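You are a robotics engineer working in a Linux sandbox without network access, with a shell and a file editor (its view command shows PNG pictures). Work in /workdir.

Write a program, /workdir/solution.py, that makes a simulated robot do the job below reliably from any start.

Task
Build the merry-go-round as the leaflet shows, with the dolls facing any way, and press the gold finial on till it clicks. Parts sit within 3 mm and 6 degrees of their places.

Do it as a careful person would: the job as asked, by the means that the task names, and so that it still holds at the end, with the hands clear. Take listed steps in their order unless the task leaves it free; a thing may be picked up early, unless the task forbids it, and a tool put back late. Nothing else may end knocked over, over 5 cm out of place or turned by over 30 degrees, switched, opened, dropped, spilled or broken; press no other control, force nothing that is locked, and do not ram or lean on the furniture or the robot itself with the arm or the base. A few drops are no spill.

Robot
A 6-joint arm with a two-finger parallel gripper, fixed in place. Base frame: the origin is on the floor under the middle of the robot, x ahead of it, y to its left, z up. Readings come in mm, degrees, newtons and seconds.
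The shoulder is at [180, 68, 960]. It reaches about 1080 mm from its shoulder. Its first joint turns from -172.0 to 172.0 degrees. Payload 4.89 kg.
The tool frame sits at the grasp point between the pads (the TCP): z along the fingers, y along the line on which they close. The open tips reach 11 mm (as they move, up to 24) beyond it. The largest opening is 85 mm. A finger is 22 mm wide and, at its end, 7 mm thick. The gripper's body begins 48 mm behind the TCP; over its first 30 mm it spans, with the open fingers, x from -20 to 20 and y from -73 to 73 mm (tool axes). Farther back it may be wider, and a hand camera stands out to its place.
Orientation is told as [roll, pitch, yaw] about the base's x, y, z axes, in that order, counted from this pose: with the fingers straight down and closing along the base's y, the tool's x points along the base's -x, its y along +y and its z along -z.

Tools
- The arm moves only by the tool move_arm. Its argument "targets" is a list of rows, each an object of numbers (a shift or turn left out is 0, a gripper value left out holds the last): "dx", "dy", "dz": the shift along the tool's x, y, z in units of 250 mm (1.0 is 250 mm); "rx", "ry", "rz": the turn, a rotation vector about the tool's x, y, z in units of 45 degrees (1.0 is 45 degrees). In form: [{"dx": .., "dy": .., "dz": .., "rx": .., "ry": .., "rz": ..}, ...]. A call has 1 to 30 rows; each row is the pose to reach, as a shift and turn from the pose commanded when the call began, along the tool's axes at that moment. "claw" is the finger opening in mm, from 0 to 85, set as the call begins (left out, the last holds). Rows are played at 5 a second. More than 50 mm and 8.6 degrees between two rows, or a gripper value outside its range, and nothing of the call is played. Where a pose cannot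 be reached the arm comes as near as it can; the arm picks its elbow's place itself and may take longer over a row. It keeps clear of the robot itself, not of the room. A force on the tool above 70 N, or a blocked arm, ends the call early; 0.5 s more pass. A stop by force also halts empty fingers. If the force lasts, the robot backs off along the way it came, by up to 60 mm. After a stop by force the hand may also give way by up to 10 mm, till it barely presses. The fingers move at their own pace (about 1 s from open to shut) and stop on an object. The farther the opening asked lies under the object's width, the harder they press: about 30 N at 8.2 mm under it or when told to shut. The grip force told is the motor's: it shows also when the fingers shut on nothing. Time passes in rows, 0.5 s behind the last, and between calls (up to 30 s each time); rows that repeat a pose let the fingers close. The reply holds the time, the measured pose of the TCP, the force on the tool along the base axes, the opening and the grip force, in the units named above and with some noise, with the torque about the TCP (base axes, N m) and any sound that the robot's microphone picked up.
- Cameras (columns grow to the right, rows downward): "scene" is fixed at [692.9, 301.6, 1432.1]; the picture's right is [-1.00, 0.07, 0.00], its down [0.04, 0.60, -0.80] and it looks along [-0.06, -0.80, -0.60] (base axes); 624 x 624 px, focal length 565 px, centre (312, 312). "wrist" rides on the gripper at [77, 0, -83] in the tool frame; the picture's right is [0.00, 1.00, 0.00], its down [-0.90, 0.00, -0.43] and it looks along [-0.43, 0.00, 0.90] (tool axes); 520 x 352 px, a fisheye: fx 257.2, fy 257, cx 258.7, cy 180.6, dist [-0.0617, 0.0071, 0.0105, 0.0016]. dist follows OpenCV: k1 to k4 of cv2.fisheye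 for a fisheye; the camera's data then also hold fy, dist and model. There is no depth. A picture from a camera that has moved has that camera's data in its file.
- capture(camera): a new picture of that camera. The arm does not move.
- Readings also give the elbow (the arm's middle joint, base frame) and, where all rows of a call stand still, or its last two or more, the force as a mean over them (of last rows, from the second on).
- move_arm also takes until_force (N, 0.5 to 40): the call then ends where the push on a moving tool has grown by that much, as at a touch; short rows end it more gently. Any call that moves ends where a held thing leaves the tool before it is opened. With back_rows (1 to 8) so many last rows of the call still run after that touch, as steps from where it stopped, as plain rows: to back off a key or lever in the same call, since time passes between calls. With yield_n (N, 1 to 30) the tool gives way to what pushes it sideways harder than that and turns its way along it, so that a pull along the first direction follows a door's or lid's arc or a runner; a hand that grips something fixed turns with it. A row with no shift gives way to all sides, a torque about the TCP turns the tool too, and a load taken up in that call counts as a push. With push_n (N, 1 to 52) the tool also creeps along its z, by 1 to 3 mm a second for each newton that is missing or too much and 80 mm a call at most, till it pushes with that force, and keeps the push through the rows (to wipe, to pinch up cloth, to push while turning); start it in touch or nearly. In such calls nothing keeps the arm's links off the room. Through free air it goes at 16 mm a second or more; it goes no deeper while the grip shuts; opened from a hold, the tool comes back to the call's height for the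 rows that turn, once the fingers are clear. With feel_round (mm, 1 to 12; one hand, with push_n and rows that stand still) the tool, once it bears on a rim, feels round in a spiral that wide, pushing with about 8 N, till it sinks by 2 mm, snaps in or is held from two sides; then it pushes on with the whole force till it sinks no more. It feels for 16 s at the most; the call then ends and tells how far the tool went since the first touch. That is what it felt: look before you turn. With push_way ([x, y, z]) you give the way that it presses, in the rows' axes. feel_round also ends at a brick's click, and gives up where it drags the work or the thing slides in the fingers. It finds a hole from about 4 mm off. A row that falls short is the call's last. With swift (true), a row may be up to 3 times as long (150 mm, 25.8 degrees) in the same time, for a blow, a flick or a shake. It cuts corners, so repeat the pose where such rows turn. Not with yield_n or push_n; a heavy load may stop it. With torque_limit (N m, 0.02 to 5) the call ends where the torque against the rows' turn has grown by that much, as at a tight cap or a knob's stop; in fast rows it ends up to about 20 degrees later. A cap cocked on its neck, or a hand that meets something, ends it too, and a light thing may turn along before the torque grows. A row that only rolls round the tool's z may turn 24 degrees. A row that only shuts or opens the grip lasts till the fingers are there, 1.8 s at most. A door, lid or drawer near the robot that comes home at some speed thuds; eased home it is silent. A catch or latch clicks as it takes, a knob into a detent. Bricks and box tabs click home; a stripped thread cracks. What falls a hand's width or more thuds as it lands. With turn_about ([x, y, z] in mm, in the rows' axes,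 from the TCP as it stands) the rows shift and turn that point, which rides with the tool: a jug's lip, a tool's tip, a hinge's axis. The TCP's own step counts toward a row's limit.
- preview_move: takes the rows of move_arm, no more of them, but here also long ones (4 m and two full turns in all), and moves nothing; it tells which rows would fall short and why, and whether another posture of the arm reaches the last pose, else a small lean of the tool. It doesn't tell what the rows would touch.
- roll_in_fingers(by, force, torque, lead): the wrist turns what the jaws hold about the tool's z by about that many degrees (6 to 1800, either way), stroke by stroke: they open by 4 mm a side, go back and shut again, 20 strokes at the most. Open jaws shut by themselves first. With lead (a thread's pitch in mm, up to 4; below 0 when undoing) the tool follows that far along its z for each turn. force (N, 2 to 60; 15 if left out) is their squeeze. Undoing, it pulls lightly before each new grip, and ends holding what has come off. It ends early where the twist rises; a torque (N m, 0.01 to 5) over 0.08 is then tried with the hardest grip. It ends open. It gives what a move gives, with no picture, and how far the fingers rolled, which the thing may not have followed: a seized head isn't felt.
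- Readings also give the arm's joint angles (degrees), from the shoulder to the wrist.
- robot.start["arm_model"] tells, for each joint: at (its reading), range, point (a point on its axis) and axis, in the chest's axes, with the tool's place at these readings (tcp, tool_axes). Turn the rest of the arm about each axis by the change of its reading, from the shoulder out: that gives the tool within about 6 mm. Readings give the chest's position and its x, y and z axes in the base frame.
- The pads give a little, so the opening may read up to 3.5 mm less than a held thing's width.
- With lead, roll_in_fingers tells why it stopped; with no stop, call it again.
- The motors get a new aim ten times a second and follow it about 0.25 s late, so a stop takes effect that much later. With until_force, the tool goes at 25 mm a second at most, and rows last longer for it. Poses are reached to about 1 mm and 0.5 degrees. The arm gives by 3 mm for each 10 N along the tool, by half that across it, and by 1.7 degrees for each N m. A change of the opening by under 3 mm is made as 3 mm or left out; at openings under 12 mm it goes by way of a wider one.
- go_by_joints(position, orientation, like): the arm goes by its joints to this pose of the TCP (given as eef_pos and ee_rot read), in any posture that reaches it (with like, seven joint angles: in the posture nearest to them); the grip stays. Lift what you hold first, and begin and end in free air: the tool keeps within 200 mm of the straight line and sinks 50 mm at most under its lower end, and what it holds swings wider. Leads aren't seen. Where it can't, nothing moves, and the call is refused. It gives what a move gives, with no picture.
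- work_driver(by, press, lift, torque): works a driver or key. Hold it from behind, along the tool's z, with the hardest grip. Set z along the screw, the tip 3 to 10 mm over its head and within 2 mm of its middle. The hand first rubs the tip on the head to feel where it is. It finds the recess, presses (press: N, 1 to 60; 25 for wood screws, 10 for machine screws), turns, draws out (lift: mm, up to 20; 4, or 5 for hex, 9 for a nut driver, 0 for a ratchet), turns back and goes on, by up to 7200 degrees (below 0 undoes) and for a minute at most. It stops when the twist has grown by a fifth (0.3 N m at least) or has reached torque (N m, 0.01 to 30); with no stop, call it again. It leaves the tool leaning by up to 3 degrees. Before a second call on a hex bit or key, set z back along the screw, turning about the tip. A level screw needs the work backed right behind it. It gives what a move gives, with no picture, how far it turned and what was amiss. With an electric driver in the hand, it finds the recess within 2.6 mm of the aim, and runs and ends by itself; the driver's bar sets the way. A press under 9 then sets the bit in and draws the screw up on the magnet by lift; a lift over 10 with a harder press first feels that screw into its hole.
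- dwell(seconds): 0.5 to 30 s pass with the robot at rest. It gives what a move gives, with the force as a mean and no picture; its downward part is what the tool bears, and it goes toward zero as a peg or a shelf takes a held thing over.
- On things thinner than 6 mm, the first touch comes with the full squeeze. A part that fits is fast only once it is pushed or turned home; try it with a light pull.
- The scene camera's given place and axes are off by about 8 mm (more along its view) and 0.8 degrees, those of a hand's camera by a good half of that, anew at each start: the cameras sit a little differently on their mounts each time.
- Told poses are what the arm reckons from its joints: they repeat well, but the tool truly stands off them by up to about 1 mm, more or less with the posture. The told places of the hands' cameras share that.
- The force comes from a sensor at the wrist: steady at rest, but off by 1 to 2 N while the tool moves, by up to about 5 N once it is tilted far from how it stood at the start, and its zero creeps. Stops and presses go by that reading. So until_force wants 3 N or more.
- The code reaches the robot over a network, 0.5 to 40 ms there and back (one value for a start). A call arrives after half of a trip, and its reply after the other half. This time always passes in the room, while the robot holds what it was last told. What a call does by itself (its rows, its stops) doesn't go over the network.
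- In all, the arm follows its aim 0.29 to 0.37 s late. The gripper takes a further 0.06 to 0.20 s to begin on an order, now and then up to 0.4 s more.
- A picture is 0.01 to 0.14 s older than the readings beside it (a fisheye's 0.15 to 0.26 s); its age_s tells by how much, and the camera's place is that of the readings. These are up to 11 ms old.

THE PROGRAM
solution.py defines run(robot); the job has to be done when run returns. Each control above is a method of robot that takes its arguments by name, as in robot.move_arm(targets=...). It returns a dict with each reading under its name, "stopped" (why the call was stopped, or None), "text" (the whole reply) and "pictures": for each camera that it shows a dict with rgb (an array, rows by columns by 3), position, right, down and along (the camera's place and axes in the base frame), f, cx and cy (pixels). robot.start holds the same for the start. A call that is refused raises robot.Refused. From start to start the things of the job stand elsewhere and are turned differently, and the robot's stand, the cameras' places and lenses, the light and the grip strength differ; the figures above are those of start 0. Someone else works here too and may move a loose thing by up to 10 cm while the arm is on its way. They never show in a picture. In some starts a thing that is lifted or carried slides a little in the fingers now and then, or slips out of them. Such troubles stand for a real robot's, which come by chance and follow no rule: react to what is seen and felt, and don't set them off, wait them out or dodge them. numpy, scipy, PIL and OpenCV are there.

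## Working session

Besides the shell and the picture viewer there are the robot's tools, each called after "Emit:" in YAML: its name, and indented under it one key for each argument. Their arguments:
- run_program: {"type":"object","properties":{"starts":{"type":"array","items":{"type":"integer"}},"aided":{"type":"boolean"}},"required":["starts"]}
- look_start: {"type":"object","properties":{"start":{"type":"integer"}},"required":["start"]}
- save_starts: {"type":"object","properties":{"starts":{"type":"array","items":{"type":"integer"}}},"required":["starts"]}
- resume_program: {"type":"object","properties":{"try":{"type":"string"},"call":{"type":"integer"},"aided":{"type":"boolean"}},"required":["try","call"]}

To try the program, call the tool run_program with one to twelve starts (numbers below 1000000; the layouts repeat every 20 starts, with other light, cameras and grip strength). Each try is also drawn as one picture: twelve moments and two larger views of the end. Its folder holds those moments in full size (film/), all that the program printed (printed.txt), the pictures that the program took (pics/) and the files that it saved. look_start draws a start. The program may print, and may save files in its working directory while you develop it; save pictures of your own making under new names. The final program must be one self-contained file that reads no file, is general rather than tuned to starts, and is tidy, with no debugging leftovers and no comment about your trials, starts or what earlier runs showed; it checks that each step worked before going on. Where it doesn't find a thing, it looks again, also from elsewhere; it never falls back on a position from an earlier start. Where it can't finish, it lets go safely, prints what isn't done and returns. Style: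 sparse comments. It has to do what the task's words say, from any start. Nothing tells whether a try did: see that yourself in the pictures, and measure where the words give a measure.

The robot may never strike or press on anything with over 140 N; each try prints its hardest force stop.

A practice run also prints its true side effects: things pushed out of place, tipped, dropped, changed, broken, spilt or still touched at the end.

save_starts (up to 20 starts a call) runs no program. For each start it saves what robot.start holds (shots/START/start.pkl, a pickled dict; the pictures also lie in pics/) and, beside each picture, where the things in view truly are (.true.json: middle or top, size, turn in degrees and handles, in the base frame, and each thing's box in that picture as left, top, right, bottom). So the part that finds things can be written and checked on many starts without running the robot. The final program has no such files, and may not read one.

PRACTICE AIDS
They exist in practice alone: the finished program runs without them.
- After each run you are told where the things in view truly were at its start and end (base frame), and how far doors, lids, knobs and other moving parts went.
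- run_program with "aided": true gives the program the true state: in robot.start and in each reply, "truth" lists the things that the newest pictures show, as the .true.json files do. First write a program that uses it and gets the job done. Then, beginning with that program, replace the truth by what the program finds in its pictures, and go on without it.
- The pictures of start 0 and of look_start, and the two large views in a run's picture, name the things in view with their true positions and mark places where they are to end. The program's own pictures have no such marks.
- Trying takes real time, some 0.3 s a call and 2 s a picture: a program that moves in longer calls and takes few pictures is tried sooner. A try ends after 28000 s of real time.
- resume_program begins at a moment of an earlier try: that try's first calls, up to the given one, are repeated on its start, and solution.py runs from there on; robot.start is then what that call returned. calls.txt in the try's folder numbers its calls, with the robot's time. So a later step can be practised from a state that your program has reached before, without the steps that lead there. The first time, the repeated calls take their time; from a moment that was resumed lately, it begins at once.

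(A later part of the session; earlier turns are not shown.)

```bash
cd /workdir; cat src/j_cell.py src/k_hands.py
```

```text
# ---------------------------------------------------------------- looking and moving

# Camera places (u, v, height) over the board with the tool's yaw from the board's and its lean.
SURVEY = ((-330, -90, 312, 90, 10), (-170, -60, 332, 0, 30), (0, -130, 342, 90, 0), (0, -20, 330, 90, -15),
          (170, -60, 332, 180, 30), (330, -90, 312, 90, 10), (250, -50, 292, 35, -15))


class Cell:
    """The robot with what it knows of the table."""

    def __init__(self, robot):
        self.robot, self.arm = robot, Arm(robot)
        wrist, (p, R) = View(robot.start["pictures"]["wrist"]), self.arm.pose
        self.camera = (R.T @ (wrist.told_p - p), R.T @ wrist.told_R)
        self.mount, self.grey, self.board = np.zeros(6), np.full(3, 110.0), None
        self.loose, self.built, self.held = [], [], None
        self.fixtures, self.rack, self.rack_full = np.zeros((0, 4)), np.zeros((0, 4)), True

    def look(self):
        picture = self.robot.capture(camera="wrist")["pictures"]["wrist"]
        told = View(picture)
        R = told.told_R @ self.camera[1].T
        view = View(picture, self.mount, (told.told_p - R @ self.camera[0], R), self.arm.gap)
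        view.balance(self.board, self.grey)
        self.grey = view.grey
        return view

    def others(self, part=None):
        return [other for other in self.loose + self.built if other is not part]

    def posts(self, without=(), extra=()):
        parts = [part for part in self.others() + list(extra) if part not in without]
        return np.vstack([self.fixtures, self.rack] + [posts_of(part) for part in parts])

    def ground(self, part=None):
        return Ground(self.board, self.others(part))

    def blanket(self, height):
        return np.array([[*self.board.centre[:2], 900.0, self.board.z + height]])

    def way_test(self, opening, posts):
        """A test of whether the hand, with what it holds, passes through a list of poses clear of these posts."""
        arm = self.arm
        fingers, body = hand_points(round(opening), round(min(opening, arm.gap)))
        between = [self.held.world(skin)[::2] for skin in self.held.shape.skins] if self.held else [fingers[::6] * [1, 0.5, 1], fingers[::6] * [1, 0, 1]]
        cloud = np.vstack([fingers[::3], body[::2]] + between)
        cramped = max(arm.chain.solve([arm.aim])[1][0], -20)

        def free(poses):
            for dense in (poses, subdivided(poses, 4)):
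                _, spare, links = arm.chain.solve(dense)
                needed = 6.0 if len(poses) < 3 else 10.0
                if spare.min() < min(-0.9, cramped - 1) or any(body_room(step, cloud, link, posts, self.board) < needed for step, link in zip(dense, links)):
                    return False
            return True

        return free

    def route(self, pose, opening):
        """The poses across that join the way up from here with the way down to a pose, clear of everything."""
        arm = self.arm
        free = self.way_test(opening, np.vstack([self.posts(), self.blanket(50 if apart(arm.aim[0], pose[0]) > 40 else -20)]))

        def join(start, end, rises):
            for heights in rises:
                ends = [(np.r_[p[:2], max(p[2], height)], R) for (p, R), height in zip((start, end), heights)]
                for level in (True, False) if self.held else (False,):
                    across = arm.sweep(*ends, level)
                    if free(across):
                        return across
            return None

        ceilings = [arm.chain.ceiling(end) for end in (arm.aim, pose)]
        heights = np.arange(min(arm.aim[0][2], pose[0][2], self.board.z + 330), self.board.z + 340, 18)
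        across = join(arm.aim, pose, [np.minimum(height, ceilings) for height in heights])
        if across:
            return across
        outward = unit(((arm.aim[0] + pose[0]) / 2 - arm.chain.points[0]) * [1, 1, 0])
        for out, height, lean in ((640, 250, 0), (700, 300, 20), (560, 330, 0)):
            for yaw in (yaw_of(arm.aim[1]), yaw_of(pose[1]), bearing(outward)):
                via = (np.r_[(arm.chain.points[0] + outward * out)[:2], self.board.z + height], rot(np.cross(outward, UP) * lean) @ attitude(yaw))
                first = join(arm.aim, via, [(min(height, ceilings[0]), 0) for height in heights[::2]])
                second = first and join(via, pose, [(0, min(height, ceilings[1])) for height in heights[::2]])
                if second:
                    return first + second
        raise Trouble("there is no free way to the next pose")

    def travel(self, pose, claw=None):
        arm = self.arm
        options = {} if claw is None else {"claw": claw}
        top, *across = self.route(pose, max(arm.gap, claw or 0))
        if top[0][2] > arm.aim[0][2] + 0.5:
            arm.go(arm.line(top[0], step=35))
        if across[-1][0][2] > pose[0][2] + 0.5:
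            arm.go(across, **options)
            across, options = arm.line(*pose, step=30), {}
        arm.go(across + [pose] * 2, **options)

    def room_at(self, pose):
        """The room round the wide open hand; none where it can't get."""
        _, spare, links = self.arm.chain.solve([pose])
        return body_room(pose, np.vstack(hand_points(85, 0))[::2], links[0], self.posts(), self.board) if spare[0] > 0 else 0.0

    def look_from(self, eye, yaw, lean):
        R = attitude(yaw, lean)
        self.travel((eye - R @ self.camera[0], R), None if self.held else 85)
        return self.look()

    def look_at(self, point, earlier=(), distance=270.0):
        """A view of a point from a new side."""
        options = []
        for yaw in range(0, 360, 30):
            for lean in (0, -12, 50):
                R = attitude(yaw, lean)
                eye = point - distance * (R @ self.camera[1])[:, 2]
                novelty = min([angle_between(eye - point, view.p - point) for view in earlier] + [40])
                options.append((np.linalg.norm(turn_of(R @ self.arm.aim[1].T)) - 12 * novelty, (eye - R @ self.camera[0], R), (eye, yaw, lean)))
        options.sort(key=lambda option: option[0])
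        for _, pose, place in options:
            if self.room_at(pose) > 20:
                return self.look_from(*place)
        raise Trouble("there is no place to look from")

    def look_round(self, point, count=3, distance=270.0):
        views = []
        for _ in range(count):
            views.append(self.look_at(point, views, distance))
        return views

    def overview(self):
        return [self.look_from(self.board.world([u, v, height]), self.board.yaw + yaw, lean) for u, v, height, yaw, lean in SURVEY]

    def free_spots(self, radius, near, without=()):
        """Places on the board with this much room round them, the nearest first."""
        u, v = np.meshgrid(np.arange(-380.0, 381, 10), np.arange(-130.0, 111, 10))
        spots, posts = self.board.world(np.stack([u, v, 0 * u], -1).reshape(-1, 3)), self.posts(without)
        room = np.minimum((np.linalg.norm(spots[:, None, :2] - posts[:, :2], axis=-1) - posts[:, 2]).min(1), self.board.inset(spots) + 25)
        return spots[np.argsort(np.linalg.norm(spots - near, axis=1) + 30 * (radius - room).clip(0))]

    def touch_board(self):
        """The board's height as the shut fingertips feel it, or None."""
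        arm = self.arm
        spot = self.free_spots(45, self.board.world([0, -100, 0]))[0]
        self.travel((spot + UP * (tip_reach(0) + 62), attitude(self.board.yaw + 90)), claw=0)
        touched = arm.shift(-52 * UP, step=5, until_force=6) or arm.shift(-18 * UP, step=1.5, until_force=4)
        height = arm.pose[0][2] - tip_reach(0)
        arm.shift(60 * UP)
        return height if touched and abs(height - self.board.z) < 4 else None

    def survey(self):
        """Finds the board, the hand camera's mounting, the things to keep clear of and the parts."""
        scene = View(self.robot.start["pictures"]["scene"])
        for shift in ([0, 0, 60], [0, 120, 0], None):
            self.board = board_in_scene(scene)
            if self.board:
                break
            if shift is None:
                raise Stuck("the project board is not to be seen")
            self.arm.shift(np.array(shift, float))
            scene = View(self.robot.capture(camera="scene")["pictures"]["scene"])
        for _ in range(3):
            self.fixtures = self.blanket(AXLE_TOP + 5)
            views = self.overview()
            mount, self.board, agreeing, error = calibrate(views, self.board)
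            say("calibration", agreeing, error, self.board.x)
            if agreeing > 300 and error < 0.45:
                break
        else:
            raise Stuck("the board's grid is not to be seen")
        for view in views + [scene]:
            view.balance(self.board, self.grey)
        self.fixtures = np.vstack([leaflet_posts(self.board, find_leaflet(views + [scene], self.board)), cloth_posts(views, self.board)])
        self.loose = find_parts(KIT, views, self.board, [], self.fixtures)
        self.note_rack()
        height = self.touch_board()
        self.mount, self.board, _, _ = calibrate(views, self.board, height)
        say("board", self.board.x, "felt", height); say("mount", self.mount)
        self.loose = [self.refit(part, views) for part in self.loose]

    def note_rack(self):
        poles = [part for part in self.loose if part.sunk and part.score > SURE]
        if poles and self.rack_full:
            self.rack = rack_posts(poles)

    def note(self, part):
        """Enters a find; it may take the place of a more doubtful one."""
        doubted = [old for old in self.loose if old.kind == part.kind and old.score <= SURE]
        same = [old for old in doubted if overlap(old, part)]
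        self.loose.append(part)
        if same or len(doubted) + (part.score <= SURE) > self.missing()[part.kind]:
            self.loose.remove(min((same or doubted) + [part], key=lambda old: (old.score, apart(old.p, part.p))))

    def refit(self, part, views, enough=0.0):
        """A loose part's pose in new views; a fit that is not good enough competes with a fresh search on the spot."""
        fit = fit_loose(part, showing(views, part.middle), self.ground(part), self.others(part))
        if fit.score < enough:
            known = [other for other in self.others(part) if other.score > CONVINCING]
            for rival in find_parts(Counter([part.kind]), views, self.board, known, self.fixtures, part.middle * [1, 1, 0], part.shape.radius + 50):
                if rival.score > fit.score + 0.06:
                    return replace(rival, sunk=min(rival.sunk, part.sunk))
        return fit

    def missing(self):
        """How many parts of each kind are not known for sure to be somewhere."""
        known = self.built + [part for part in self.loose if part.score > SURE] + [self.held] * bool(self.held)
        return {kind: count - sum(part.kind == kind for part in known) for kind, count in KIT.items()}

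    def take_stock(self, views, centre=None, reach=170.0, wanted=None):
        """Checks the loose parts that the views show and finds those that are missing, round a centre or anywhere."""
        for i, part in enumerate(self.loose):
            chief = part.kind == wanted and apart(part.middle, centre) < 10
            near = [view for view in views if chief or in_sight(view, part, self.others(part))]
            if near and (centre is None or apart(part.middle, centre) < reach):
                fit = self.refit(part, near, CERTAIN if chief else SURE)
                say("   stock", part.kind, part.p, "->", fit.p, round(fit.score, 2))
                if fit.score > CONVINCING:
                    self.loose[i] = replace(fit, score=max(fit.score, part.score * (apart(fit.middle, part.middle) < 5)))
                elif fit.score < 0.25 or chief:
                    self.loose[i] = replace(part, score=0.0)
        if any(count > 0 for count in self.missing().values()):
            sure = self.built + [part for part in self.loose if part.score > SURE]
            for part in find_parts(self.missing(), views, self.board, sure, self.fixtures, centre, reach):
                self.note(part)
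                say("   found", part.kind, part.stance, part.p, round(part.score, 2))
            self.note_rack()

    def examine(self, part):
        self.take_stock(self.look_round(part.middle, distance=240), part.middle, wanted=part.kind)

    def search(self, kind, centre):
        """Looks for the missing parts of a kind, first round a place and then all over the table."""
        views = []
        for _ in range(3 if centre is not None else 0):
            views.append(self.look_at(np.r_[centre[:2], self.board.z], views))
            self.take_stock(views, centre, 220)
            if self.missing()[kind] <= 0:
                return
        self.take_stock(views + self.overview())
        for u, v in ((-300, 170), (300, 170), (0, 130), (-430, 0), (430, 0), (-250, -200), (250, -200), (0, -200)):
            if self.missing()[kind] <= 0:
                return
            spot = self.board.world([u, v, 0])
            self.take_stock(self.look_round(spot, 2, 300), spot, 220)


# ---------------------------------------------------------------- taking and setting down

def fit_held(guess, view, doubt=0.0):
    """How well a view agrees with a guess at the held part's pose, and that pose as measured."""
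    likely, across = guess.carried(*view.tool), view.tool[1][:, 1]
    frame = np.array([np.cross(across, likely.axis), across, likely.axis]).T
    rise, tilt = (0.3, 0.4) if likely.stance == "upright" and not doubt else (0.6, 1.5)
    fit = refine(likely, [view], around(likely, (0.7, 0.25, rise), (0.3, tilt, 5), frame), (5, 3, 2, 2))
    off = frame.T @ (fit.middle - likely.middle)
    return fit.score - doubt - 0.06 * (off[0] ** 2 + off[2] ** 2) - 0.01 * angle_between(fit.axis, likely.axis) ** 2, fit.within(*view.tool)


def slides_of(held, down, farthest):
    """Poses into which a part may have sagged and swung between the pads."""
    pads = UP * 8
    return [replace(held, p=pads + R @ (held.p - pads) + way * down, R=R @ held.R)
            for way in np.arange(0, farthest, 2.5) for R in (rot([0, angle, 0]) for angle in np.arange(-13.5, 14, 4.5))]


class Handler(Cell):
    """Takes loose parts, keeps track of them in the fingers and sets them down."""

    def __init__(self, robot):
        super().__init__(robot)
        self.gripped, self.downs, self.slides = None, [], Counter()

    def planner(self, goals, leans):
        def plan(part, without=()):
            return plan_grip(self.arm, part, goals, leans, self.posts([part, *without]), self.ground(part))
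        return plan

    def resting_poses(self, part):
        """Lists of poses in which a part could wait on a free piece of the board, the better list first."""
        shape = part.shape
        size = max(shape.radius, shape.height / 2)
        spots = self.free_spots(size + (15 if size > 60 else 50), self.board.world([0.5 * self.board.local(part.p)[0], -80, 0]), [part])
        spot = next(spot for spot in spots if apart(spot, self.built[0].p) > 130 + size)
        upright = Part(part.kind, spot, np.eye(3), 1.0)
        lying = Part(part.kind, spot + [-shape.height / 2, 0, shape.radius], rot([0, 90, 0]), 1.0, "lying")
        flipped = replace(lying, R=lying.R @ rot(UP * 180))
        lists = [turned(upright, 15)] + [turned(lying, 30) + turned(flipped, 30)] * int(shape.radius < 1.2 * shape.height)
        return lists[::-1] if part.kind == "finial" else lists

    def way_to_shift(self, part, without=()):
        """A planner and its grip that bring a part to a better place, or None."""
        toppled = part.stance == "lying" or (part.axis[2] < 0 and not part.shape.reversible)
        for goals in self.resting_poses(part):
            plan = self.planner(goals, LYING_LEAN if toppled else ANY_LEAN + (72, -60))
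            grip = plan(part, without)
            if grip:
                return plan, grip
        return None

    def in_the_way(self, part, plan):
        """The fewest neighbours that have to go before a part can be taken."""
        def room(other):
            return apart(other.middle, part.middle) - other.shape.radius

        beside = sorted((other for other in self.loose if other is not part and room(other) < 150), key=room)
        for free in (plan, self.way_to_shift):
            if beside and free(part, beside):
                for other in beside[::-1]:
                    rest = [kept for kept in beside if kept is not other]
                    beside = rest if rest and free(part, rest) else beside
                return beside
        return []

    def holding(self):
        return abs(self.arm.gap + 0.8 - 2 * HOLDS[self.held.kind].radius) < 3.2

    def grasp(self, part, plan, grip):
        """Looks at a part from close by and lifts it; tells whether it did."""
        arm = self.arm
        hover = (grip.pose[0] + UP * LIFT, grip.pose[1])
        self.travel(hover, claw=85 if self.room_at(hover) > 6 else grip.opening)
        view = self.look()
        self.take_stock([view], part.middle, wanted=part.kind)
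        near = [seen for seen in self.loose if seen.kind == part.kind and seen.score > CONVINCING and apart(seen.middle, part.middle) < 15]
        if not near:
            if self.missing()[part.kind] > 0:
                self.search(part.kind, part.middle)
            return False
        part = near[0]
        if part.stance == "upright":
            part.R = swing(part.axis, UP * np.sign(part.axis[2])) @ part.R
        grip = plan(part)
        if not grip or np.linalg.norm(turn_of(grip.pose[1] @ hover[1].T)) > 32:
            return False
        say("pick", part.kind, part.stance, part.p, "s", part.score, "cost", grip.cost, hb(grip.held))
        as_seen = Part(part.kind, *view.tool).within(*arm.pose)
        self.travel((grip.pose[0] + UP * LIFT, grip.pose[1]), claw=grip.opening)
        pose = (grip.pose[0] - (arm.pose[0] - arm.aim[0]), grip.pose[1])
        stopped = arm.play(arm.line(*pose, step=5) + [pose], until_force=8)
        if not stopped:
            arm.set_claw(2 * HOLDS[part.kind].radius - 9)
            tool = as_seen.carried(*arm.pose)
            held = grip.held.carried(*grip.pose).within(tool.p, tool.R)
            self.held = self.gripped = replace(held, p=held.p * [1, 0, 1], R=swing(held.axis, held.axis * [1, 0, 1]) @ held.R)
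        if stopped or not self.holding():
            self.held = None
            arm.set_claw(grip.opening)
            arm.shift(UP * LIFT, step=15)
            raise Trouble("the hand met something on its way down" if stopped else "the fingers did not close on it")
        self.loose.remove(part)
        self.downs, self.rack_full = [], self.rack_full and not part.sunk
        self.lift(straight=part.sunk > 0)
        self.sight_held(self.look())
        return True

    def lift(self, straight):
        """Lifts the part just gripped; beside the board's edge it rises on a slant, away from the table's edge."""
        arm, (p, R) = self.arm, self.arm.aim
        local = self.board.local(p)[:2]
        inward = self.board.axes[:, :2] @ np.clip(np.clip(local, 100 - BOARD_HALF, BOARD_HALF - [100, 0]) - local, -90, 90)
        free = self.way_test(arm.gap, self.posts())
        for share in (0.0,) if straight else (1.0, 0.6, 0.0):
            slant = [(p + UP * (24 + (LIFT - 24) * t) + inward * share * t, R) for t in np.arange(1, 5) / 4]
            if not share or free(slant):
                return arm.go(arm.line(p + UP * 24, step=8) + slant + slant[-1:])

    def sight_held(self, view):
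        """Measures the part in the fingers; a small one that has slid is to be gripped anew."""
        if not self.holding():
            raise Trouble("it is no longer in the fingers")
        down = unit(-view.tool[1][2] * [1, 0, 1])
        self.downs += [down] * all(angle_between(down, earlier) > 20 for earlier in self.downs)
        fits = [fit_held(self.gripped, view)]
        if fits[0][0] < 0.65:
            farthest = 24 if fits[0][1].score < CONVINCING and self.gripped.shape.height > 40 else 8
            slid = [fit_held(guess, view, 0.18) for down in self.downs for guess in slides_of(self.gripped, down, farthest)]
            fits += [fit for fit in slid if fit[1].score > SURE]
        merit, self.held = max(fits, key=lambda fit: fit[0])
        say("held", hb(self.gripped), "| firm", hb(fits[0][1]), round(fits[0][0], 2), "| best", hb(self.held), round(merit, 2), "| true", true_held(self, view))
        if self.held.kind == "column" and self.held.stance == "lying":
            self.held = read_turn(self.held.carried(*view.tool), [view]).within(*view.tool)
        if merit > fits[0][0]:
            say("SLID")
            self.gripped = self.held
            self.slides[self.held.kind] += 1
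            if self.held.shape.radius < 30 and self.slides[self.held.kind] < 3:
                raise Trouble("it has slid in the fingers")

    def place_for(self, goals):
        """The handiest tool pose that brings the held part into one of the goals, or None."""
        held = self.held if self.held.shape.period and goals[0].stance != "lying" else squared(self.held)
        roll = self.arm.chain.solve([self.arm.aim])[0][0, 5]
        for slack in (0.0, 2.5):
            places = places_for(self.arm.chain, held, goals, self.posts(), self.board, slack)
            if places:
                return min(places, key=lambda place: place.cost + self.arm.dislike(place.pose) + abs(place.roll - roll) / 60).pose
        return None

    def release(self, rise):
        arm = self.arm
        arm.set_claw(2 * HOLDS[self.held.kind].radius + 7)
        self.held = None
        arm.go(arm.line(arm.aim[0] + UP * min(rise, arm.chain.ceiling(arm.aim) - arm.aim[0][2]), step=15))

    def set_down(self):
        """Sets the held part down on a free piece of the board."""
        arm = self.arm
        for above in (0.0, 4.0, 10.0, 20.0):
            for goals in self.resting_poses(self.held.carried(*arm.pose)):
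                place = self.place_for([replace(goal, p=goal.p + UP * above) for goal in goals])
                if place:
                    self.travel((place[0] + UP * 40, place[1]))
                    if not arm.shift(-UP * 30, step=5, until_force=6):
                        arm.shift(-UP * 16, step=1.5, until_force=4)
                    if not self.holding():
                        raise Trouble("it is no longer in the fingers")
                    part = replace(self.held.carried(*arm.pose), score=1.0, stance=goals[0].stance)
                    self.loose.append(self.ground().settle(part))
                    return self.release(LIFT)
        raise Stuck(f"there is no place to set the {self.held.kind} down")
```

```bash
cd /workdir; cut -c1-220 runs/018_start45/trace.txt | head -90
```

```text
TEST 1
  #1 t3.4 n10 {'claw': 85} [771.6, -289.2, 953.5] [0.0, 10.1, -44.0] F [-0.8, 0.4, -0.8] g 85.2 0.2  MF[0.14, 0.28, 0.07]  
  #2 capture
  #3 t7.2 n15 {'claw': 85} [619.3, -401.7, 958.9] [0.0, 30.2, -134.0] F [1.0, 0.8, 0.5] g 85.2 0.1  MF[1.03, 0.53, 0.5]  
  #4 capture
  #5 t11.0 n15 {'claw': 85} [524.8, -510.2, 995.9] [0.1, -0.2, -44.1] F [-0.3, 0.2, 0.4] g 85.2 0.0  MF[-0.36, -0.01, 0.29]  
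  #6 capture
  #7 t13.0 n6 {'claw': 85} [617.4, -599.8, 1006.6] [0.1, -14.7, -44.2] F [-0.3, -0.2, 0.7] g 85.2 0.1  MF[0.14, -0.63, 1.11]  
  #8 capture
  #9 t16.8 n15 {'claw': 85} [418.8, -609.0, 958.0] [-0.1, 30.1, 45.9] F [-1.3, 0.0, 0.2] g 85.2 0.1  MF[-1.17, -0.01, 0.4]  
  #10 capture
  #11 t20.6 n15 {'claw': 85} [312.6, -764.1, 953.4] [-0.1, 10.0, -44.0] F [0.0, 0.1, -0.2] g 85.2 0.1  MF[-0.25, 0.24, 0.21]  
  #12 capture
  #13 t23.4 n10 {'claw': 85} [338.0, -787.0, 968.6] [-0.1, -15.0, -98.8] F [-0.9, 0.5, -0.1] g 85.2 0.0  MF[-0.71, 0.19, 0.46]  
  #14 capture
calibration 786 0.22 [ 567.49 -548.41  747.37 -135.07]
  #15 t38.9 n11 {'claw': 0} [496.9, -476.9, 833.2] [-0.1, 0.0, -45.2] F [0.0, -0.4, 0.2] g 0.0 20.8  MF[0.25, 0.42, -0.08]  
  #16 t41.9 n11 {'until_force': 6} [496.8, -476.5, 781.1] [0.0, 0.0, -45.2] F [0.3, 0.6, 1.0] g 0.0 20.5    
  #17 t44.4 n13 {'until_force': 4} [496.9, -477.7, 771.5] [-0.1, 0.0, -45.2] F [-0.4, -0.3, 0.9] g 0.0 14.5 stopped in row 10: TOUCH   
  #18 t45.5 n2  [497.0, -476.8, 831.6] [-0.1, -0.1, -45.2] F [-0.9, -0.4, 0.1] g 0.0 20.5    
board [ 567.48 -548.39  747.54 -135.07] felt 747.54
mount [ 3.88 -1.76 -1.22  0.44 -0.09  0.15]
plinth [ 599.1  -580.1   747.54] missing {}
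===== Seat(kind='ring', foot=18, entry=178.0, drop=0.0, radius=0.0, angle=0.0, push=4.0) 18
  #19 t50.7 n2  [496.4, -477.2, 866.9] [0.0, 0.0, -45.2] F [0.4, -0.3, 0.3] g 0.0 20.1    
  #20 t55.4 n20 {'claw': 85} [366.0, -901.7, 866.3] [-0.1, 53.9, -179.8] F [0.9, -0.7, 1.4] g 84.8 0.0    
  #21 t56.8 n3  [366.1, -901.8, 841.7] [0.2, 53.9, -179.5] F [1.2, -0.6, 2.7] g 84.8 0.1  MF[1.05, -0.82, 1.98]  
  #22 capture
   stock canopy [ 437.92 -772.36  747.11] -> [ 438.08 -773.12  747.11] 0.75
   stock ring [ 376.29 -901.89  747.  ] -> [ 376.07 -901.9   748.14] 0.81
pick ring upright [ 376.07 -901.9   748.14] s 0.81 cost 13.04 foot[-12.1   0.   22.4] lean54.0 s0.81
  #23 t59.2 n3 {'claw': np.int64(58)} [366.1, -901.8, 841.7] [0.2, 53.9, -179.6] F [1.5, -0.2, 2.7] g 58.0 0.0  MF[1.33, -0.48, 2.43]  
  #24 t63.1 n16 {'until_force': 8} [364.8, -901.7, 771.1] [0.2, 53.9, -179.6] F [1.4, -0.3, 1.6] g 58.0 0.2    
  #25 t65.1 n1 {'claw': 31.0} [364.9, -901.7, 771.2] [0.2, 53.9, -179.6] F [1.2, 0.0, 1.7] g 38.8 19.4  MF[1.14, -0.3, 1.47]  
  #26 t66.0 n1  [364.9, -901.7, 771.2] [0.2, 53.9, -179.6] F [1.2, -0.6, 1.7] g 38.8 19.6  MF[1.15, -0.32, 1.44]  
  #27 t68.6 n9  [410.1, -856.3, 843.2] [-0.7, 54.2, 179.6] F [1.0, -0.7, 1.2] g 38.8 19.5    
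  #28 capture
held foot[-10.8  -0.   22.8] lean53.8 s0.81 | firm foot[-10.7   0.1  23. ] lean53.9 s0.26 0.25 | best foot[-10.7   0.1  23. ] lean53.9 s0.26 0.25 | true ('[ 1.2 -0.4  2.3]', 1)
  #29 t70.8 n2  [410.0, -857.0, 897.2] [-0.4, 54.1, 179.8] F [0.8, -0.1, 0.9] g 38.8 19.6    
  #30 t73.7 n11  [586.8, -579.2, 962.9] [0.1, 53.9, 175.2] F [0.3, -0.8, 1.9] g 38.8 19.3  MF[0.75, -0.35, 1.79]  
  #31 capture
held foot[-10.8  -0.   22.8] lean53.8 s0.81 | firm foot[-10.8   0.2  23.1] lean53.9 s0.62 0.61 | best foot[-10.8   0.2  23.1] lean53.9 s0.62 0.61 | true ('[ 1.4 -0.8  1.5]', 0)
toy plinth [ 599.1  -580.1   747.54] turn 0.0 s 0.0 moved 0.0 | true [([771.0, -424.0, 764.0], -135.0, 0)]
  #32 t75.4 n3  [587.5, -578.5, 956.2] [0.2, 53.9, 175.2] F [0.8, -0.6, 2.1] g 38.8 19.6    
  #33 t76.5 n2  [588.2, -578.3, 955.4] [-0.5, 54.1, 174.6] F [1.1, -0.5, 2.2] g 38.8 19.9    
  #34 t77.7 n2  [588.3, -578.7, 953.8] [-0.5, 54.1, 174.6] F [0.6, -0.4, 2.3] g 38.8 19.8    
  #35 t78.8 n2  [588.3, -578.7, 952.6] [-0.5, 54.1, 174.6] F [0.8, -0.2, 2.5] g 38.8 19.4    
  #36 t79.9 n2  [587.6, -579.1, 951.7] [0.5, 53.8, 175.5] F [0.8, -1.1, 2.8] g 38.8 19.6    
  lined [ -0.42  -0.51 181.04] [ 0.34 -0.17  0.  ]
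  #37 t84.6 n20 {'until_force': 4.0} [587.5, -579.0, 926.4] [0.6, 53.8, 175.5] F [1.2, -0.8, 1.8] g 38.8 19.9    
  #38 t90.5 n26 {'until_force': 10, 'yield_n': 2.5} [587.9, -579.1, 798.9] [0.6, 53.8, 175.5] F [0.9, -0.6, 2.4] g 38.8 19.7    
  #39 t93.2 n11 {'until_force': 5} [587.9, -578.6, 789.2] [0.6, 53.9, 175.5] F [1.2, -0.7, 3.6] g 38.8 20.2 stopped in row 11: TOUCH   
  sunk [-0.08 -0.05 18.56] misses 0
  #40 t94.5 n1 {'claw': 47.0} [587.9, -578.6, 789.2] [0.6, 53.8, 175.5] F [0.9, -0.2, 2.3] g 48.0 0.1  MF[0.96, -0.2, 2.49]  
  #41 t95.5 n1  [587.9, -578.6, 789.2] [0.6, 53.8, 175.5] F [0.8, 0.1, 2.6] g 48.0 0.0  MF[0.94, -0.12, 2.32]  
  #42 t98.8 n13  [588.5, -578.4, 968.5] [0.6, 53.8, 175.5] F [0.8, -0.4, 0.7] g 48.0 0.1    
  #43 t100.7 n1 {'claw': 85.0} [588.5, -578.5, 968.6] [0.6, 53.8, 175.5] F [0.9, -0.8, 1.2] g 84.8 0.0  MF[0.76, -0.41, 1.09]  
  #44 t101.6 n1  [588.5, -578.5, 968.6] [0.6, 53.8, 175.5] F [0.9, -0.5, 0.8] g 84.8 0.1  MF[0.76, -0.43, 1.08]  
  #45 capture
toy plinth [ 599.16 -580.49  747.49] turn 0.0 s 0.82 moved 0.4 | true [([771.0, -424.0, 764.0], -135.0, 0)]
sits ring 0.0 s 0.79 off [-0.36  0.6   0.27] tilt 0.05 turn 
===== Seat(kind='deck', foot=26, entry=178.0, drop=0.0, radius=0.0, angle=0.0, push=4.0) 45
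  #46 t104.5 n9 {'claw': 85} [758.8, -424.4, 859.9] [-0.5, 49.9, 179.4] F [1.0, -0.6, 1.5] g 84.8 0.1  MF[1.02, -0.47, 1.41]  
  #47 capture
   stock deck [ 768.77 -424.91  747.35] -> [ 768.67 -425.52  747.07] 0.51
   stock pole [ 860.18 -297.51  747.75] -> [ 860.44 -299.31  747.54] 0.7
   stock pole [ 892.16 -329.5   747.55] -> [ 892.13 -330.51  747.55] 0.77
   stock pole [ 923.87 -360.9   747.68] -> [ 923.57 -362.17  747.54] 0.71
pick deck upright [ 768.67 -425.52  747.07] s 0.56 cost 7.97 foot[-24.8   0.   34.1] lean50.0 s0.56
  #48 t110.3 n3 {'claw': np.int64(48)} [758.8, -425.8, 859.9] [-0.5, 49.9, 179.4] F [0.0, -0.5, 0.7] g 48.0 0.0  MF[0.51, -0.67, 0.89]  
  #49 t114.2 n16 {'until_force': 8} [758.3, -425.1, 787.9] [-0.5, 49.9, 179.4] F [0.9, -0.8, 2.6] g 48.0 0.0    
  #50 t116.4 n1 {'claw': 21.0} [758.2, -425.0, 787.9] [-0.4, 49.9, 179.4] F [1.3, -0.5, 2.6] g 28.8 24.9  MF[0.95, -0.33, 2.42]  
  #51 t117.3 n1  [758.3, -425.0, 787.9] [-0.4, 49.9, 179.4] F [1.2, -0.6, 2.7] g 28.8 24.6  MF[0.98, -0.37, 2.44]  
  #52 t119.9 n9  [758.4, -424.9, 859.4] [-0.5, 49.8, 179.4] F [0.7, -0.1, -1.0] g 28.8 25.1    
  #53 capture
held foot[-23.4   0.   34.5] lean49.8 s0.56 | firm foot[-23.6   0.3  34.8] lean50.1 s0.68 0.66 | best foot[-23.6   0.3  34.8] lean50.1 s0.68 0.66 | true ('[ 2.6 -1.2  0.5]', 0)
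  #54 t121.9 n4  [758.5, -425.3, 967.3] [-0.5, 49.8, 179.4] F [0.5, -0.6, -0.2] g 28.8 24.1    
  #55 t124.2 n8  [588.0, -580.8, 980.3] [-0.6, 49.9, 179.4] F [1.5, -0.3, -0.4] g 28.8 24.4  MF[1.02, -0.58, -0.42]  
  #56 capture
held foot[-23.4   0.   34.5] lean49.8 s0.56 | firm foot[-23.6   0.3  34.8] lean50.2 s0.63 0.62 | best foot[-23.6   0.3  34.8] lean50.2 s0.63 0.62 | true ('[ 3.  -1.1  0.7]', 0)
  #57 t126.5 n2  [588.5, -579.6, 974.9] [0.0, 50.5, 179.9] F [1.7, -0.2, 0.4] g 28.8 24.7    
  #58 t127.6 n2  [588.4, -579.9, 973.3] [0.0, 50.4, 179.9] F [1.5, 0.2, 0.1] g 28.8 24.3    
  lined [  0.     0.07 184.7 ] [0.14 0.1  0.  ]
  #59 t132.9 n23 {'until_force': 4.0} [588.4, -580.6, 944.5] [-0.1, 50.4, 179.9] F [0.0, -0.5, 0.0] g 28.8 24.5    
  #60 t138.4 n24 {'until_force': 10, 'yield_n': 2.5} [588.2, -580.5, 824.3] [0.1, 49.9, 180.0] F [1.1, -0.3, 0.2] g 28.8 24.3    
  #61 t141.2 n10 {'until_force': 5} [588.1, -580.5, 813.9] [0.0, 49.9, 179.9] F [0.7, -0.5, 2.0] g 28.8 24.8 stopped in row 10: TOUCH   
  sunk [-0.66 -0.53 25.21] misses 0
  #62 t142.3 n1 {'claw': 37.0} [588.1, -580.5, 813.9] [0.0, 49.9, 179.9] F [0.7, -0.5, 1.6] g 36.9 0.0  MF[0.84, -0.52, 1.77]  
  #63 t143.2 n1  [588.0, -580.6, 813.9] [0.0, 49.9, 179.9] F [0.7, -0.4, 1.5] g 36.9 0.1  MF[0.71, -0.5, 1.68]  
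  #64 t146.3 n12  [587.8, -580.4, 985.8] [0.0, 49.9, 179.9] F [1.0, -0.6, 1.5] g 36.9 0.2    
```

```bash
cd /workdir; for s in 45 50 78; do echo "=== $s"; grep -n -E "^(=====|toy|sits|TROUBLE|TEST|  spin|SLID|pick|  sunk)" runs/018_start$s/trace.txt | cut -c1-170 | sed -n 5,42p; done
```

```text
=== 45
53:  sunk [-0.08 -0.05 18.56] misses 0
60:toy plinth [ 599.16 -580.49  747.49] turn 0.0 s 0.82 moved 0.4 | true [([771.0, -424.0, 764.0], -135.0, 0)]
61:sits ring 0.0 s 0.79 off [-0.36  0.6   0.27] tilt 0.05 turn 
62:===== Seat(kind='deck', foot=26, entry=178.0, drop=0.0, radius=0.0, angle=0.0, push=4.0) 45
69:pick deck upright [ 768.67 -425.52  747.07] s 0.56 cost 7.97 foot[-24.8   0.   34.1] lean50.0 s0.56
87:  sunk [-0.66 -0.53 25.21] misses 0
94:toy deck [ 599.   -580.72  773.53] turn -135.29 s 0.45 moved 0.28 | true [([601.0, -580.0, 790.0], -135.0, 0)]
95:sits deck 0.0 s 0.45 off [ 0.12 -0.09  0.04] tilt 0.32 turn 0.1
96:===== Seat(kind='column', foot=58, entry=178.0, drop=0.0, radius=0.0, angle=0.0, push=4.0) 67
104:pick column upright [ 205.73 -683.85  747.5 ] s 0.68 cost 16.83 foot[-27.6  -0.   19.5] lean58.0 s0.68
116:toy deck [ 599.   -580.72  773.54] turn -135.29 s 0.0 moved 0.0 | true [([601.0, -580.0, 790.0], -135.0, 0)]
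126:  sunk [ 0.31  0.22 57.44] misses 0
133:toy deck [ 598.53 -580.73  773.52] turn -135.31 s 0.72 moved 0.47 | true [([601.0, -580.0, 790.0], -135.0, 0)]
134:sits column 0.0 s 0.67 off [0.82 0.39 0.11] tilt 0.01 turn -0.5
135:===== Seat(kind='red tub', foot=36, entry=42, drop=0, radius=56.0, angle=0, push=4.0) 92
141:pick red tub upright [ 613.4  -263.97  747.39] s 0.85 cost 7.61 foot[-2.  -0.  31.3] lean-0.0 s0.85
154:toy deck [ 599.18 -581.09  772.63] turn -135.01 s 0.64 moved 0.74 | true [([601.0, -580.0, 790.0], -135.0, 0)]
162:  sunk [-0.03 -0.12 35.09] misses 0
169:toy deck [ 599.4  -580.62  773.28] turn -134.38 s 0.7 moved 0.53 | true [([601.0, -580.0, 790.0], -134.0, 0)]
170:sits red tub 0 s 0.73 off [ 0.03  0.27 -0.19] tilt 0.04 turn 
171:===== Seat(kind='red tub', foot=36, entry=42, drop=0, radius=56.0, angle=180, push=4.0) 116
178:pick red tub upright [ 660.06 -335.98  747.45] s 0.83 cost 8.09 foot[-2.  -0.  31.3] lean-0.0 s0.83
191:  spin? 178.0 0.65
192:toy deck [ 599.41 -580.78  772.86] turn 45.79 s 0.66 moved 0.17 | true [([601.0, -580.0, 790.0], -134.0, 0)]
198:  spin? -178.0 0.71
199:toy deck [ 599.27 -580.84  772.77] turn 45.88 s 0.71 moved 0.16 | true [([601.0, -580.0, 790.0], -134.0, 0)]
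207:  sunk [-0.41  1.05 36.58] misses 0
214:toy deck [ 599.85 -580.23  773.39] turn 44.82 s 0.68 moved 0.84 | true [([602.0, -580.0, 790.0], -135.0, 0)]
215:sits red tub 180 s 0.81 off [-5.79 -0.37  4.85] tilt 0.78 turn 
222:toy deck [ 599.84 -579.76  772.94] turn 44.74 s 0.66 moved 0.48 | true [([602.0, -580.0, 790.0], -135.0, 0)]
223:sits red tub 180 s 0.43 off [3.55 2.21 5.91] tilt 0.73 turn 
228:sits red tub 180 s 0.24 off [0.45 0.29 3.43] tilt 0.53 turn 
310:===== Seat(kind='red tub', foot=36, entry=42, drop=0, radius=56.0, angle=180, push=4.0) 195
418:TROUBLE red tub it could not be taken
425:  spin? -178.0 0.58
426:toy deck [ 599.65 -579.81  772.87] turn 44.87 s 0.58 moved 0.19 | true [([602.0, -580.0, 790.0], -135.0, 0)]
427:sits deck 0.0 s 0.58 off [ 0.04 -0.04 -0.69] tilt 0.16 turn -0.01
428:sits column 0.0 s 0.68 off [ 0.21 -0.09  0.03] tilt 0.26 turn 0.0
=== 50
49:  sunk [ -0.63   0.19 166.64] misses 0
57:  sunk [ -0.1    0.   166.54] misses 1
65:  sunk [ -0.1    0.1  166.44] misses 2
73:  sunk [  0.11   0.24 166.34] misses 3
83:  sunk [ 0.4   0.33 19.05] misses 4
90:toy plinth [ 672.23 -509.18  748.36] turn -0.0 s 0.89 moved 0.39 | true [([841.0, -354.0, 764.0], -135.0, 0)]
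91:sits ring 0.0 s 0.75 off [0.04 0.17 0.38] tilt 0.07 turn 
92:===== Seat(kind='deck', foot=26, entry=178.0, drop=0.0, radius=0.0, angle=0.0, push=4.0) 68
98:pick deck upright [ 841.25 -353.2   747.27] s 0.75 cost 13.1 foot[21.7 -0.  37.1] lean-40.0 s0.75
120:  sunk [-0.39  0.46 25.27] misses 0
127:toy deck [ 670.39 -508.73  773.69] turn -134.46 s 0.78 moved 1.89 | true [([671.0, -509.0, 790.0], -134.0, 0)]
128:sits deck 0.0 s 0.78 off [ 0.08  0.01 -0.48] tilt 0.12 turn -0.01
129:===== Seat(kind='column', foot=58, entry=178.0, drop=0.0, radius=0.0, angle=0.0, push=4.0) 94
135:pick column upright [ 308.48 -686.99  748.12] s 0.92 cost 11.94 foot[-27.6   0.   19.5] lean58.0 s0.92
147:  spin? -30.0 0.0
148:toy deck [ 670.39 -508.73  774.14] turn -134.46 s 0.0 moved 0.0 | true [([671.0, -509.0, 790.0], -134.0, 0)]
156:  sunk [ -0.03  -0.33 165.56] misses 0
164:  sunk [ -0.07   0.08 165.16] misses 1
174:  sunk [ 0.31 -0.   57.36] misses 2
181:toy deck [ 670.72 -509.64  774.05] turn -134.35 s 0.81 moved 0.96 | true [([671.0, -509.0, 790.0], -134.0, 0)]
182:sits column 0.0 s 0.68 off [0.33 0.46 0.06] tilt 0.06 turn 0.0
183:===== Seat(kind='red tub', foot=36, entry=42, drop=0, radius=56.0, angle=0, push=4.0) 131
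188:pick red tub leaning [ 656.24 -207.69  743.85] s 0.86 cost 7.99 foot[-2.   0.  31.3] lean-0.0 s0.86
201:toy deck [ 671.21 -509.16  773.45] turn -134.39 s 0.87 moved 0.69 | true [([671.0, -509.0, 790.0], -134.0, 0)]
209:  sunk [-0.1   0.15 34.51] misses 0
216:toy deck [ 671.21 -508.87  773.93] turn -134.31 s 0.88 moved 0.29 | true [([671.0, -509.0, 790.0], -134.0, 0)]
217:sits red tub 0 s 0.78 off [-0.01  0.55 -0.4 ] tilt 0.05 turn 
218:===== Seat(kind='red tub', foot=36, entry=42, drop=0, radius=56.0, angle=180, push=4.0) 155
224:pick red tub upright [ 721.26 -241.06  748.06] s 0.86 cost 8.73 foot[-2.   0.  31.3] lean0.0 s0.86
232:TROUBLE red tub the fingers did not close on it
233:===== Seat(kind='red tub', foot=36, entry=42, drop=0, radius=56.0, angle=180, push=4.0) 164
242:pick red tub upright [ 724.24 -291.87  748.06] s 0.82 cost 8.47 foot[-2.  -0.  31.3] lean-0.0 s0.82
255:  spin? -178.0 0.8
256:toy deck [ 670.86 -508.86  773.66] turn 45.53 s 0.81 moved 0.35 | true [([671.0, -509.0, 790.0], -134.0, 0)]
262:  spin? -178.0 0.83
263:toy deck [ 670.67 -509.37  773.38] turn -134.59 s 0.86 moved 0.54 | true [([671.0, -509.0, 790.0], -134.0, 0)]
269:  spin? -178.0 0.81
270:toy deck [ 670.72 -508.87  773.63] turn 45.36 s 0.81 moved 0.5 | true [([671.0, -509.0, 790.0], -135.0, 0)]
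=== 78
51:  sunk [ -0.43   0.94 176.94] misses 0
59:  sunk [ -0.27   0.61 177.  ] misses 1
67:  sunk [  0.53   1.01 166.4 ] misses 2
75:  sunk [ -0.04   0.42 165.8 ] misses 1
83:  sunk [ -0.25   0.34 165.84] misses 2
88:  sunk [  0.3   -0.26 166.58] misses 3
96:  sunk [  0.45   0.36 165.93] misses 4
103:  sunk [ -0.8    0.24 166.28] misses 5
111:  sunk [ -0.03  -0.24 166.49] misses 6
121:  sunk [ 0.46  0.72 18.4 ] misses 7
128:toy plinth [ 495.49 -544.99  748.37] turn 0.0 s 0.84 moved 0.49 | true [([665.0, -389.0, 764.0], -135.0, 0)]
129:sits ring 0.0 s 0.71 off [ 0.5   0.76 -0.03] tilt 0.16 turn 
130:===== Seat(kind='deck', foot=26, entry=178.0, drop=0.0, radius=0.0, angle=0.0, push=4.0) 95
137:pick deck upright [ 664.65 -389.6   748.65] s 0.88 cost 8.07 foot[-24.8  -0.   34.1] lean50.0 s0.88
157:  sunk [-0.12  0.16 26.03] misses 0
164:toy deck [ 495.97 -544.83  774.6 ] turn -134.94 s 0.9 moved 0.51 | true [([496.0, -544.0, 790.0], -135.0, 0)]
165:sits deck 0.0 s 0.9 off [-0.02 -0.    0.21] tilt 0.03 turn 0.0
166:===== Seat(kind='column', foot=58, entry=178.0, drop=0.0, radius=0.0, angle=0.0, push=4.0) 119
173:pick column upright [ 117.06 -634.97  748.48] s 0.88 cost 16.2 foot[-27.6   0.   19.5] lean58.0 s0.88
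186:  spin? -26.0 0.0
187:toy deck [ 495.97 -544.83  774.44] turn -134.94 s 0.0 moved 0.0 | true [([496.0, -544.0, 790.0], -135.0, 0)]
197:  sunk [ 0.42 -0.08 58.09] misses 0
204:toy deck [ 496.36 -545.23  774.5 ] turn -135.17 s 0.84 moved 0.56 | true [([496.0, -544.0, 790.0], -135.0, 0)]
205:sits column 0.0 s 0.61 off [-0.12  0.42 -0.01] tilt 0.09 turn -0.0
206:===== Seat(kind='red tub', foot=36, entry=42, drop=0, radius=56.0, angle=0, push=4.0) 146
212:pick red tub upright [ 572.98 -286.84  748.31] s 0.83 cost 6.8 foot[-2.   0.  31.3] lean0.0 s0.83
225:toy deck [ 496.48 -544.61  773.61] turn -134.94 s 0.87 moved 0.63 | true [([496.0, -544.0, 790.0], -135.0, 0)]
233:  sunk [-1.09 -0.45 34.38] misses 0
240:toy deck [ 496.3  -544.61  774.28] turn -134.49 s 0.91 moved 0.18 | true [([496.0, -544.0, 790.0], -135.0, 0)]
241:sits red tub 0 s 0.73 off [-0.24  0.37 -0.15] tilt 0.05 turn 
242:===== Seat(kind='red tub', foot=36, entry=42, drop=0, radius=56.0, angle=180, push=4.0) 170
249:pick red tub leaning [ 822.01 -266.95  748.13] s 0.81 cost 9.2 foot[-2.   0.  31.3] lean-0.0 s0.81
257:SLID
258:TROUBLE red tub it has slid in the fingers
267:===== Seat(kind='red tub', foot=36, entry=42, drop=0, radius=56.0, angle=180, push=4.0) 186
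273:pick red tub upright [ 564.17 -301.74  748.27] s 1.0 cost 8.07 foot[-2.  -0.  31.3] lean-0.0 s1.00
286:  spin? -170.0 0.79
287:toy deck [ 496.5  -544.32  774.22] turn 45.37 s 0.8 moved 0.36 | true [([496.0, -544.0, 790.0], -135.0, 0)]
```

```bash
cd /workdir; cat x6.py; n=$(grep -n "no free way" runs/018_start63/trace.txt | head -1 | cut -d: -f1); sed -n "$((n-22)),$((n+12))p" runs/018_start63/trace.txt | cut -c1-200; echo; n=$(grep -n "no free way" runs/018_start50/trace.txt | head -1 | cut -d: -f1); sed -n "$((n-14)),$((n+6))p" runs/018_start50/trace.txt | cut -c1-200
```

```text
_run6 = run
def run(robot):
    k = int(abs(robot.start["eef_pos"][0]) * 10) % 3
    say("TEST", k)
    did = set()
    insert, release = Job.insert, Job.release
    def insert6(self, seat):
        arm = self.arm
        self.seat6 = seat
        if seat.kind == "pole" and seat.angle in ((135, 315), (45,), (225,))[k] and seat not in did:
            did.add(seat)
            spot = self.free_spots(70, self.board.world([-220, 0, 0]))[0]
            R = rot(heading(40 * k + seat.angle) * 20) @ arm.aim[1]
            self.seat6 = None
            self.travel((spot + UP * 8 - R @ self.held.p, R))
            arm.set_claw(60)
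            raise Trouble("TEST drop")
        if k == 1 and seat.kind == "blue tub" and seat.angle == 90 and seat not in did:
            did.add(seat)
            self.seat6 = None
            self.set_down()
            rest = self.resting_poses
            for stage in (0, 1):
                self.resting_poses = lambda part: [rest(part)[1]] if stage == 0 else [[upside_down(g) for g in rest(part)[0]]]
                part = self.loose[-1] if self.loose[-1].kind == seat.kind else self.candidates(seat.kind)[0]
                plan = self.planner(self.resting_poses(part)[0], (45, 56, -45, -56, 64) if stage == 0 else LYING_LEAN)
                grip = plan(part)
                say("TEST flip", stage, bool(grip))
                if not grip or not self.grasp(part, plan, grip):
                    break
                self.set_down()
            del self.resting_poses
            raise Trouble("TEST flipped")
        return insert(self, seat)
    def release6(self, rise):
        seat, arm = getattr(self, "seat6", None), self.arm
        self.seat6 = None
        spin = seat and {(0, "yellow doll", 0): 35, (1, "pole", 315): -20, (2, "red tub", 180): -55, (2, "pole", 315): 30}.get((k, seat.kind, seat.angle))
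        if spin and (seat, 1) not in did and seat in self.done:
            did.add((seat, 1))
            p, R = arm.aim
            turns = [rot(UP * spin * share) for share in np.linspace(0, 1, abs(spin) // 2)[1:]]
            say("TEST spin", spin, arm.play([(self.centre + turn @ (p - self.centre), turn @ R) for turn in turns], until_force=8))
        release(self, rise)
    Job.insert, Job.release = insert6, release6
    _run6(robot)
  #149 t275.3 n9  [537.0, -363.1, 854.3] [0.1, 0.3, -174.8] F [0.0, 0.2, -0.2] g 38.8 33.1    
  #150 t276.6 n3  [537.1, -363.2, 836.7] [0.6, 0.3, -174.7] F [0.0, -0.1, 0.7] g 38.8 33.2  MF[0.13, -0.29, 0.53]  
  #151 capture
held foot[-2.4 -0.  32. ] lean-0.1 s0.81 | firm foot[-1.8  0.4 32.1] lean-0.0 s0.66 0.64 | best foot[-1.8  0.4 32.1] lean-0.0 s0.66 0.64 | true ('[ 0.3 -0.9 -0.6]', 1)
  spin? -174.0 0.82
toy deck [ 495.85 -404.64  773.2 ] turn -134.47 s 0.82 moved 0.65 | true [([495.0, -404.0, 790.0], -134.0, 0)]
  #152 t278.7 n3  [535.6, -364.7, 830.3] [0.0, -0.2, -174.7] F [0.0, 0.2, 0.6] g 38.8 33.3    
  #153 t279.8 n2  [535.5, -363.4, 828.0] [0.0, -0.2, -174.7] F [0.1, 0.2, 0.3] g 38.8 32.8    
  #154 t280.8 n2  [535.4, -364.3, 828.2] [0.0, 0.3, -174.7] F [0.0, 0.1, 0.5] g 38.8 33.5    
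  lined [ 0.08 -0.08 48.08] [-0.13  0.3   0.  ]
  #155 t284.1 n14 {'until_force': 4.0} [535.7, -364.7, 815.4] [0.0, 0.2, -174.7] F [0.1, -0.3, 1.6] g 38.8 33.2 stopped in row 14: TOUCH   
  sunk [ 0.33 -0.48 35.28] misses 0
  #156 t290.0 n26 {'until_force': 8} [551.0, -413.6, 815.8] [-0.1, 0.2, 132.5] F [-0.4, 0.3, 0.1] g 38.8 33.4    
TEST spin -55 None
  #157 t291.0 n1 {'claw': 47.0} [551.1, -413.6, 815.9] [-0.1, 0.2, 132.5] F [-0.2, -0.1, -0.2] g 47.9 0.0  MF[-0.16, 0.13, -0.03]  
  #158 t291.9 n1  [551.1, -413.6, 815.9] [-0.1, 0.2, 132.5] F [0.2, 0.0, 0.0] g 47.9 0.0  MF[-0.13, 0.11, -0.02]  
  #159 t292.8 n1  [551.1, -413.6, 815.9] [-0.1, 0.2, 132.5] F [-0.1, 0.2, -0.2] g 47.9 0.2  MF[-0.15, 0.13, -0.03]  
  #160 capture
  spin? -52.0 0.33
toy deck [ 494.87 -405.06  773.41] turn 171.8 s 0.71 moved 1.07 | true [([495.0, -405.0, 790.0], 172.0, 0)]
sits red tub 180 s 0.65 off [ 0.02 -0.1  -0.18] tilt 0.11 turn 
===== Seat(kind='blue tub', foot=36, entry=42, drop=0, radius=56.0, angle=90, push=4.0) 160
TROUBLE blue tub there is no free way to the next pose
TROUBLE blue tub there is no free way to the next pose
TROUBLE blue tub there is no free way to the next pose
TROUBLE blue tub there is no free way to the next pose
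TROUBLE blue tub there is no free way to the next pose
TROUBLE blue tub there is no free way to the next pose
TROUBLE blue tub there is no free way to the next pose
TROUBLE blue tub there is no free way to the next pose

  #1113 t1560.7 n2  [546.8, -726.3, 848.6] [-0.4, 14.0, -175.1] F [-0.5, 1.3, 0.1] g 21.6 23.0    
  lined [-0.22  0.21 61.  ] [-0.35 -0.19  0.  ]
  #1114 t1563.7 n12 {'until_force': 4.0} [547.0, -726.0, 834.0] [-0.4, 14.0, -175.1] F [-1.2, 1.8, 0.1] g 21.6 23.4    
  sunk [-0.02  0.51 46.4 ] misses 0
  #1115 t1567.5 n16 {'until_force': 8} [575.8, -741.6, 834.0] [-0.4, 13.9, -140.1] F [-1.4, 0.8, 0.4] g 21.6 23.7    
TEST spin 35 None
  #1116 t1568.5 n1 {'claw': 29.0} [575.8, -741.5, 833.9] [-0.4, 13.9, -140.1] F [-1.0, 1.1, 0.6] g 28.8 0.1  MF[-1.18, 1.02, 0.53]  
  #1117 t1569.4 n1  [575.8, -741.5, 834.0] [-0.4, 13.9, -140.1] F [-1.1, 0.9, 0.7] g 28.8 0.1  MF[-1.08, 1.05, 0.59]  
  #1118 t1570.2 n1  [575.8, -741.5, 834.0] [-0.4, 13.9, -140.1] F [-0.9, 1.2, 0.5] g 28.8 0.1  MF[-1.09, 1.04, 0.56]  
  #1119 capture
  spin? 32.0 0.6
toy deck [ 587.21 -687.65  773.13] turn -104.21 s 0.88 moved 0.72 | true [([587.0, -687.0, 790.0], -104.0, 0)]
sits yellow doll 0 s 0.66 off [ 1.11  0.01 -1.4 ] tilt 2.12 turn 
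===== Seat(kind='yellow doll', foot=41, entry=58, drop=5.5, radius=56.0, angle=180, push=4.0) 1119
TROUBLE yellow doll there is no free way to the next pose
TROUBLE yellow doll there is no free way to the next pose
TROUBLE yellow doll there is no free way to the next pose
TROUBLE yellow doll there is no free way to the next pose
TROUBLE yellow doll there is no free way to the next pose
TROUBLE yellow doll there is no free way to the next pose
TROUBLE yellow doll there is no free way to the next pose
```

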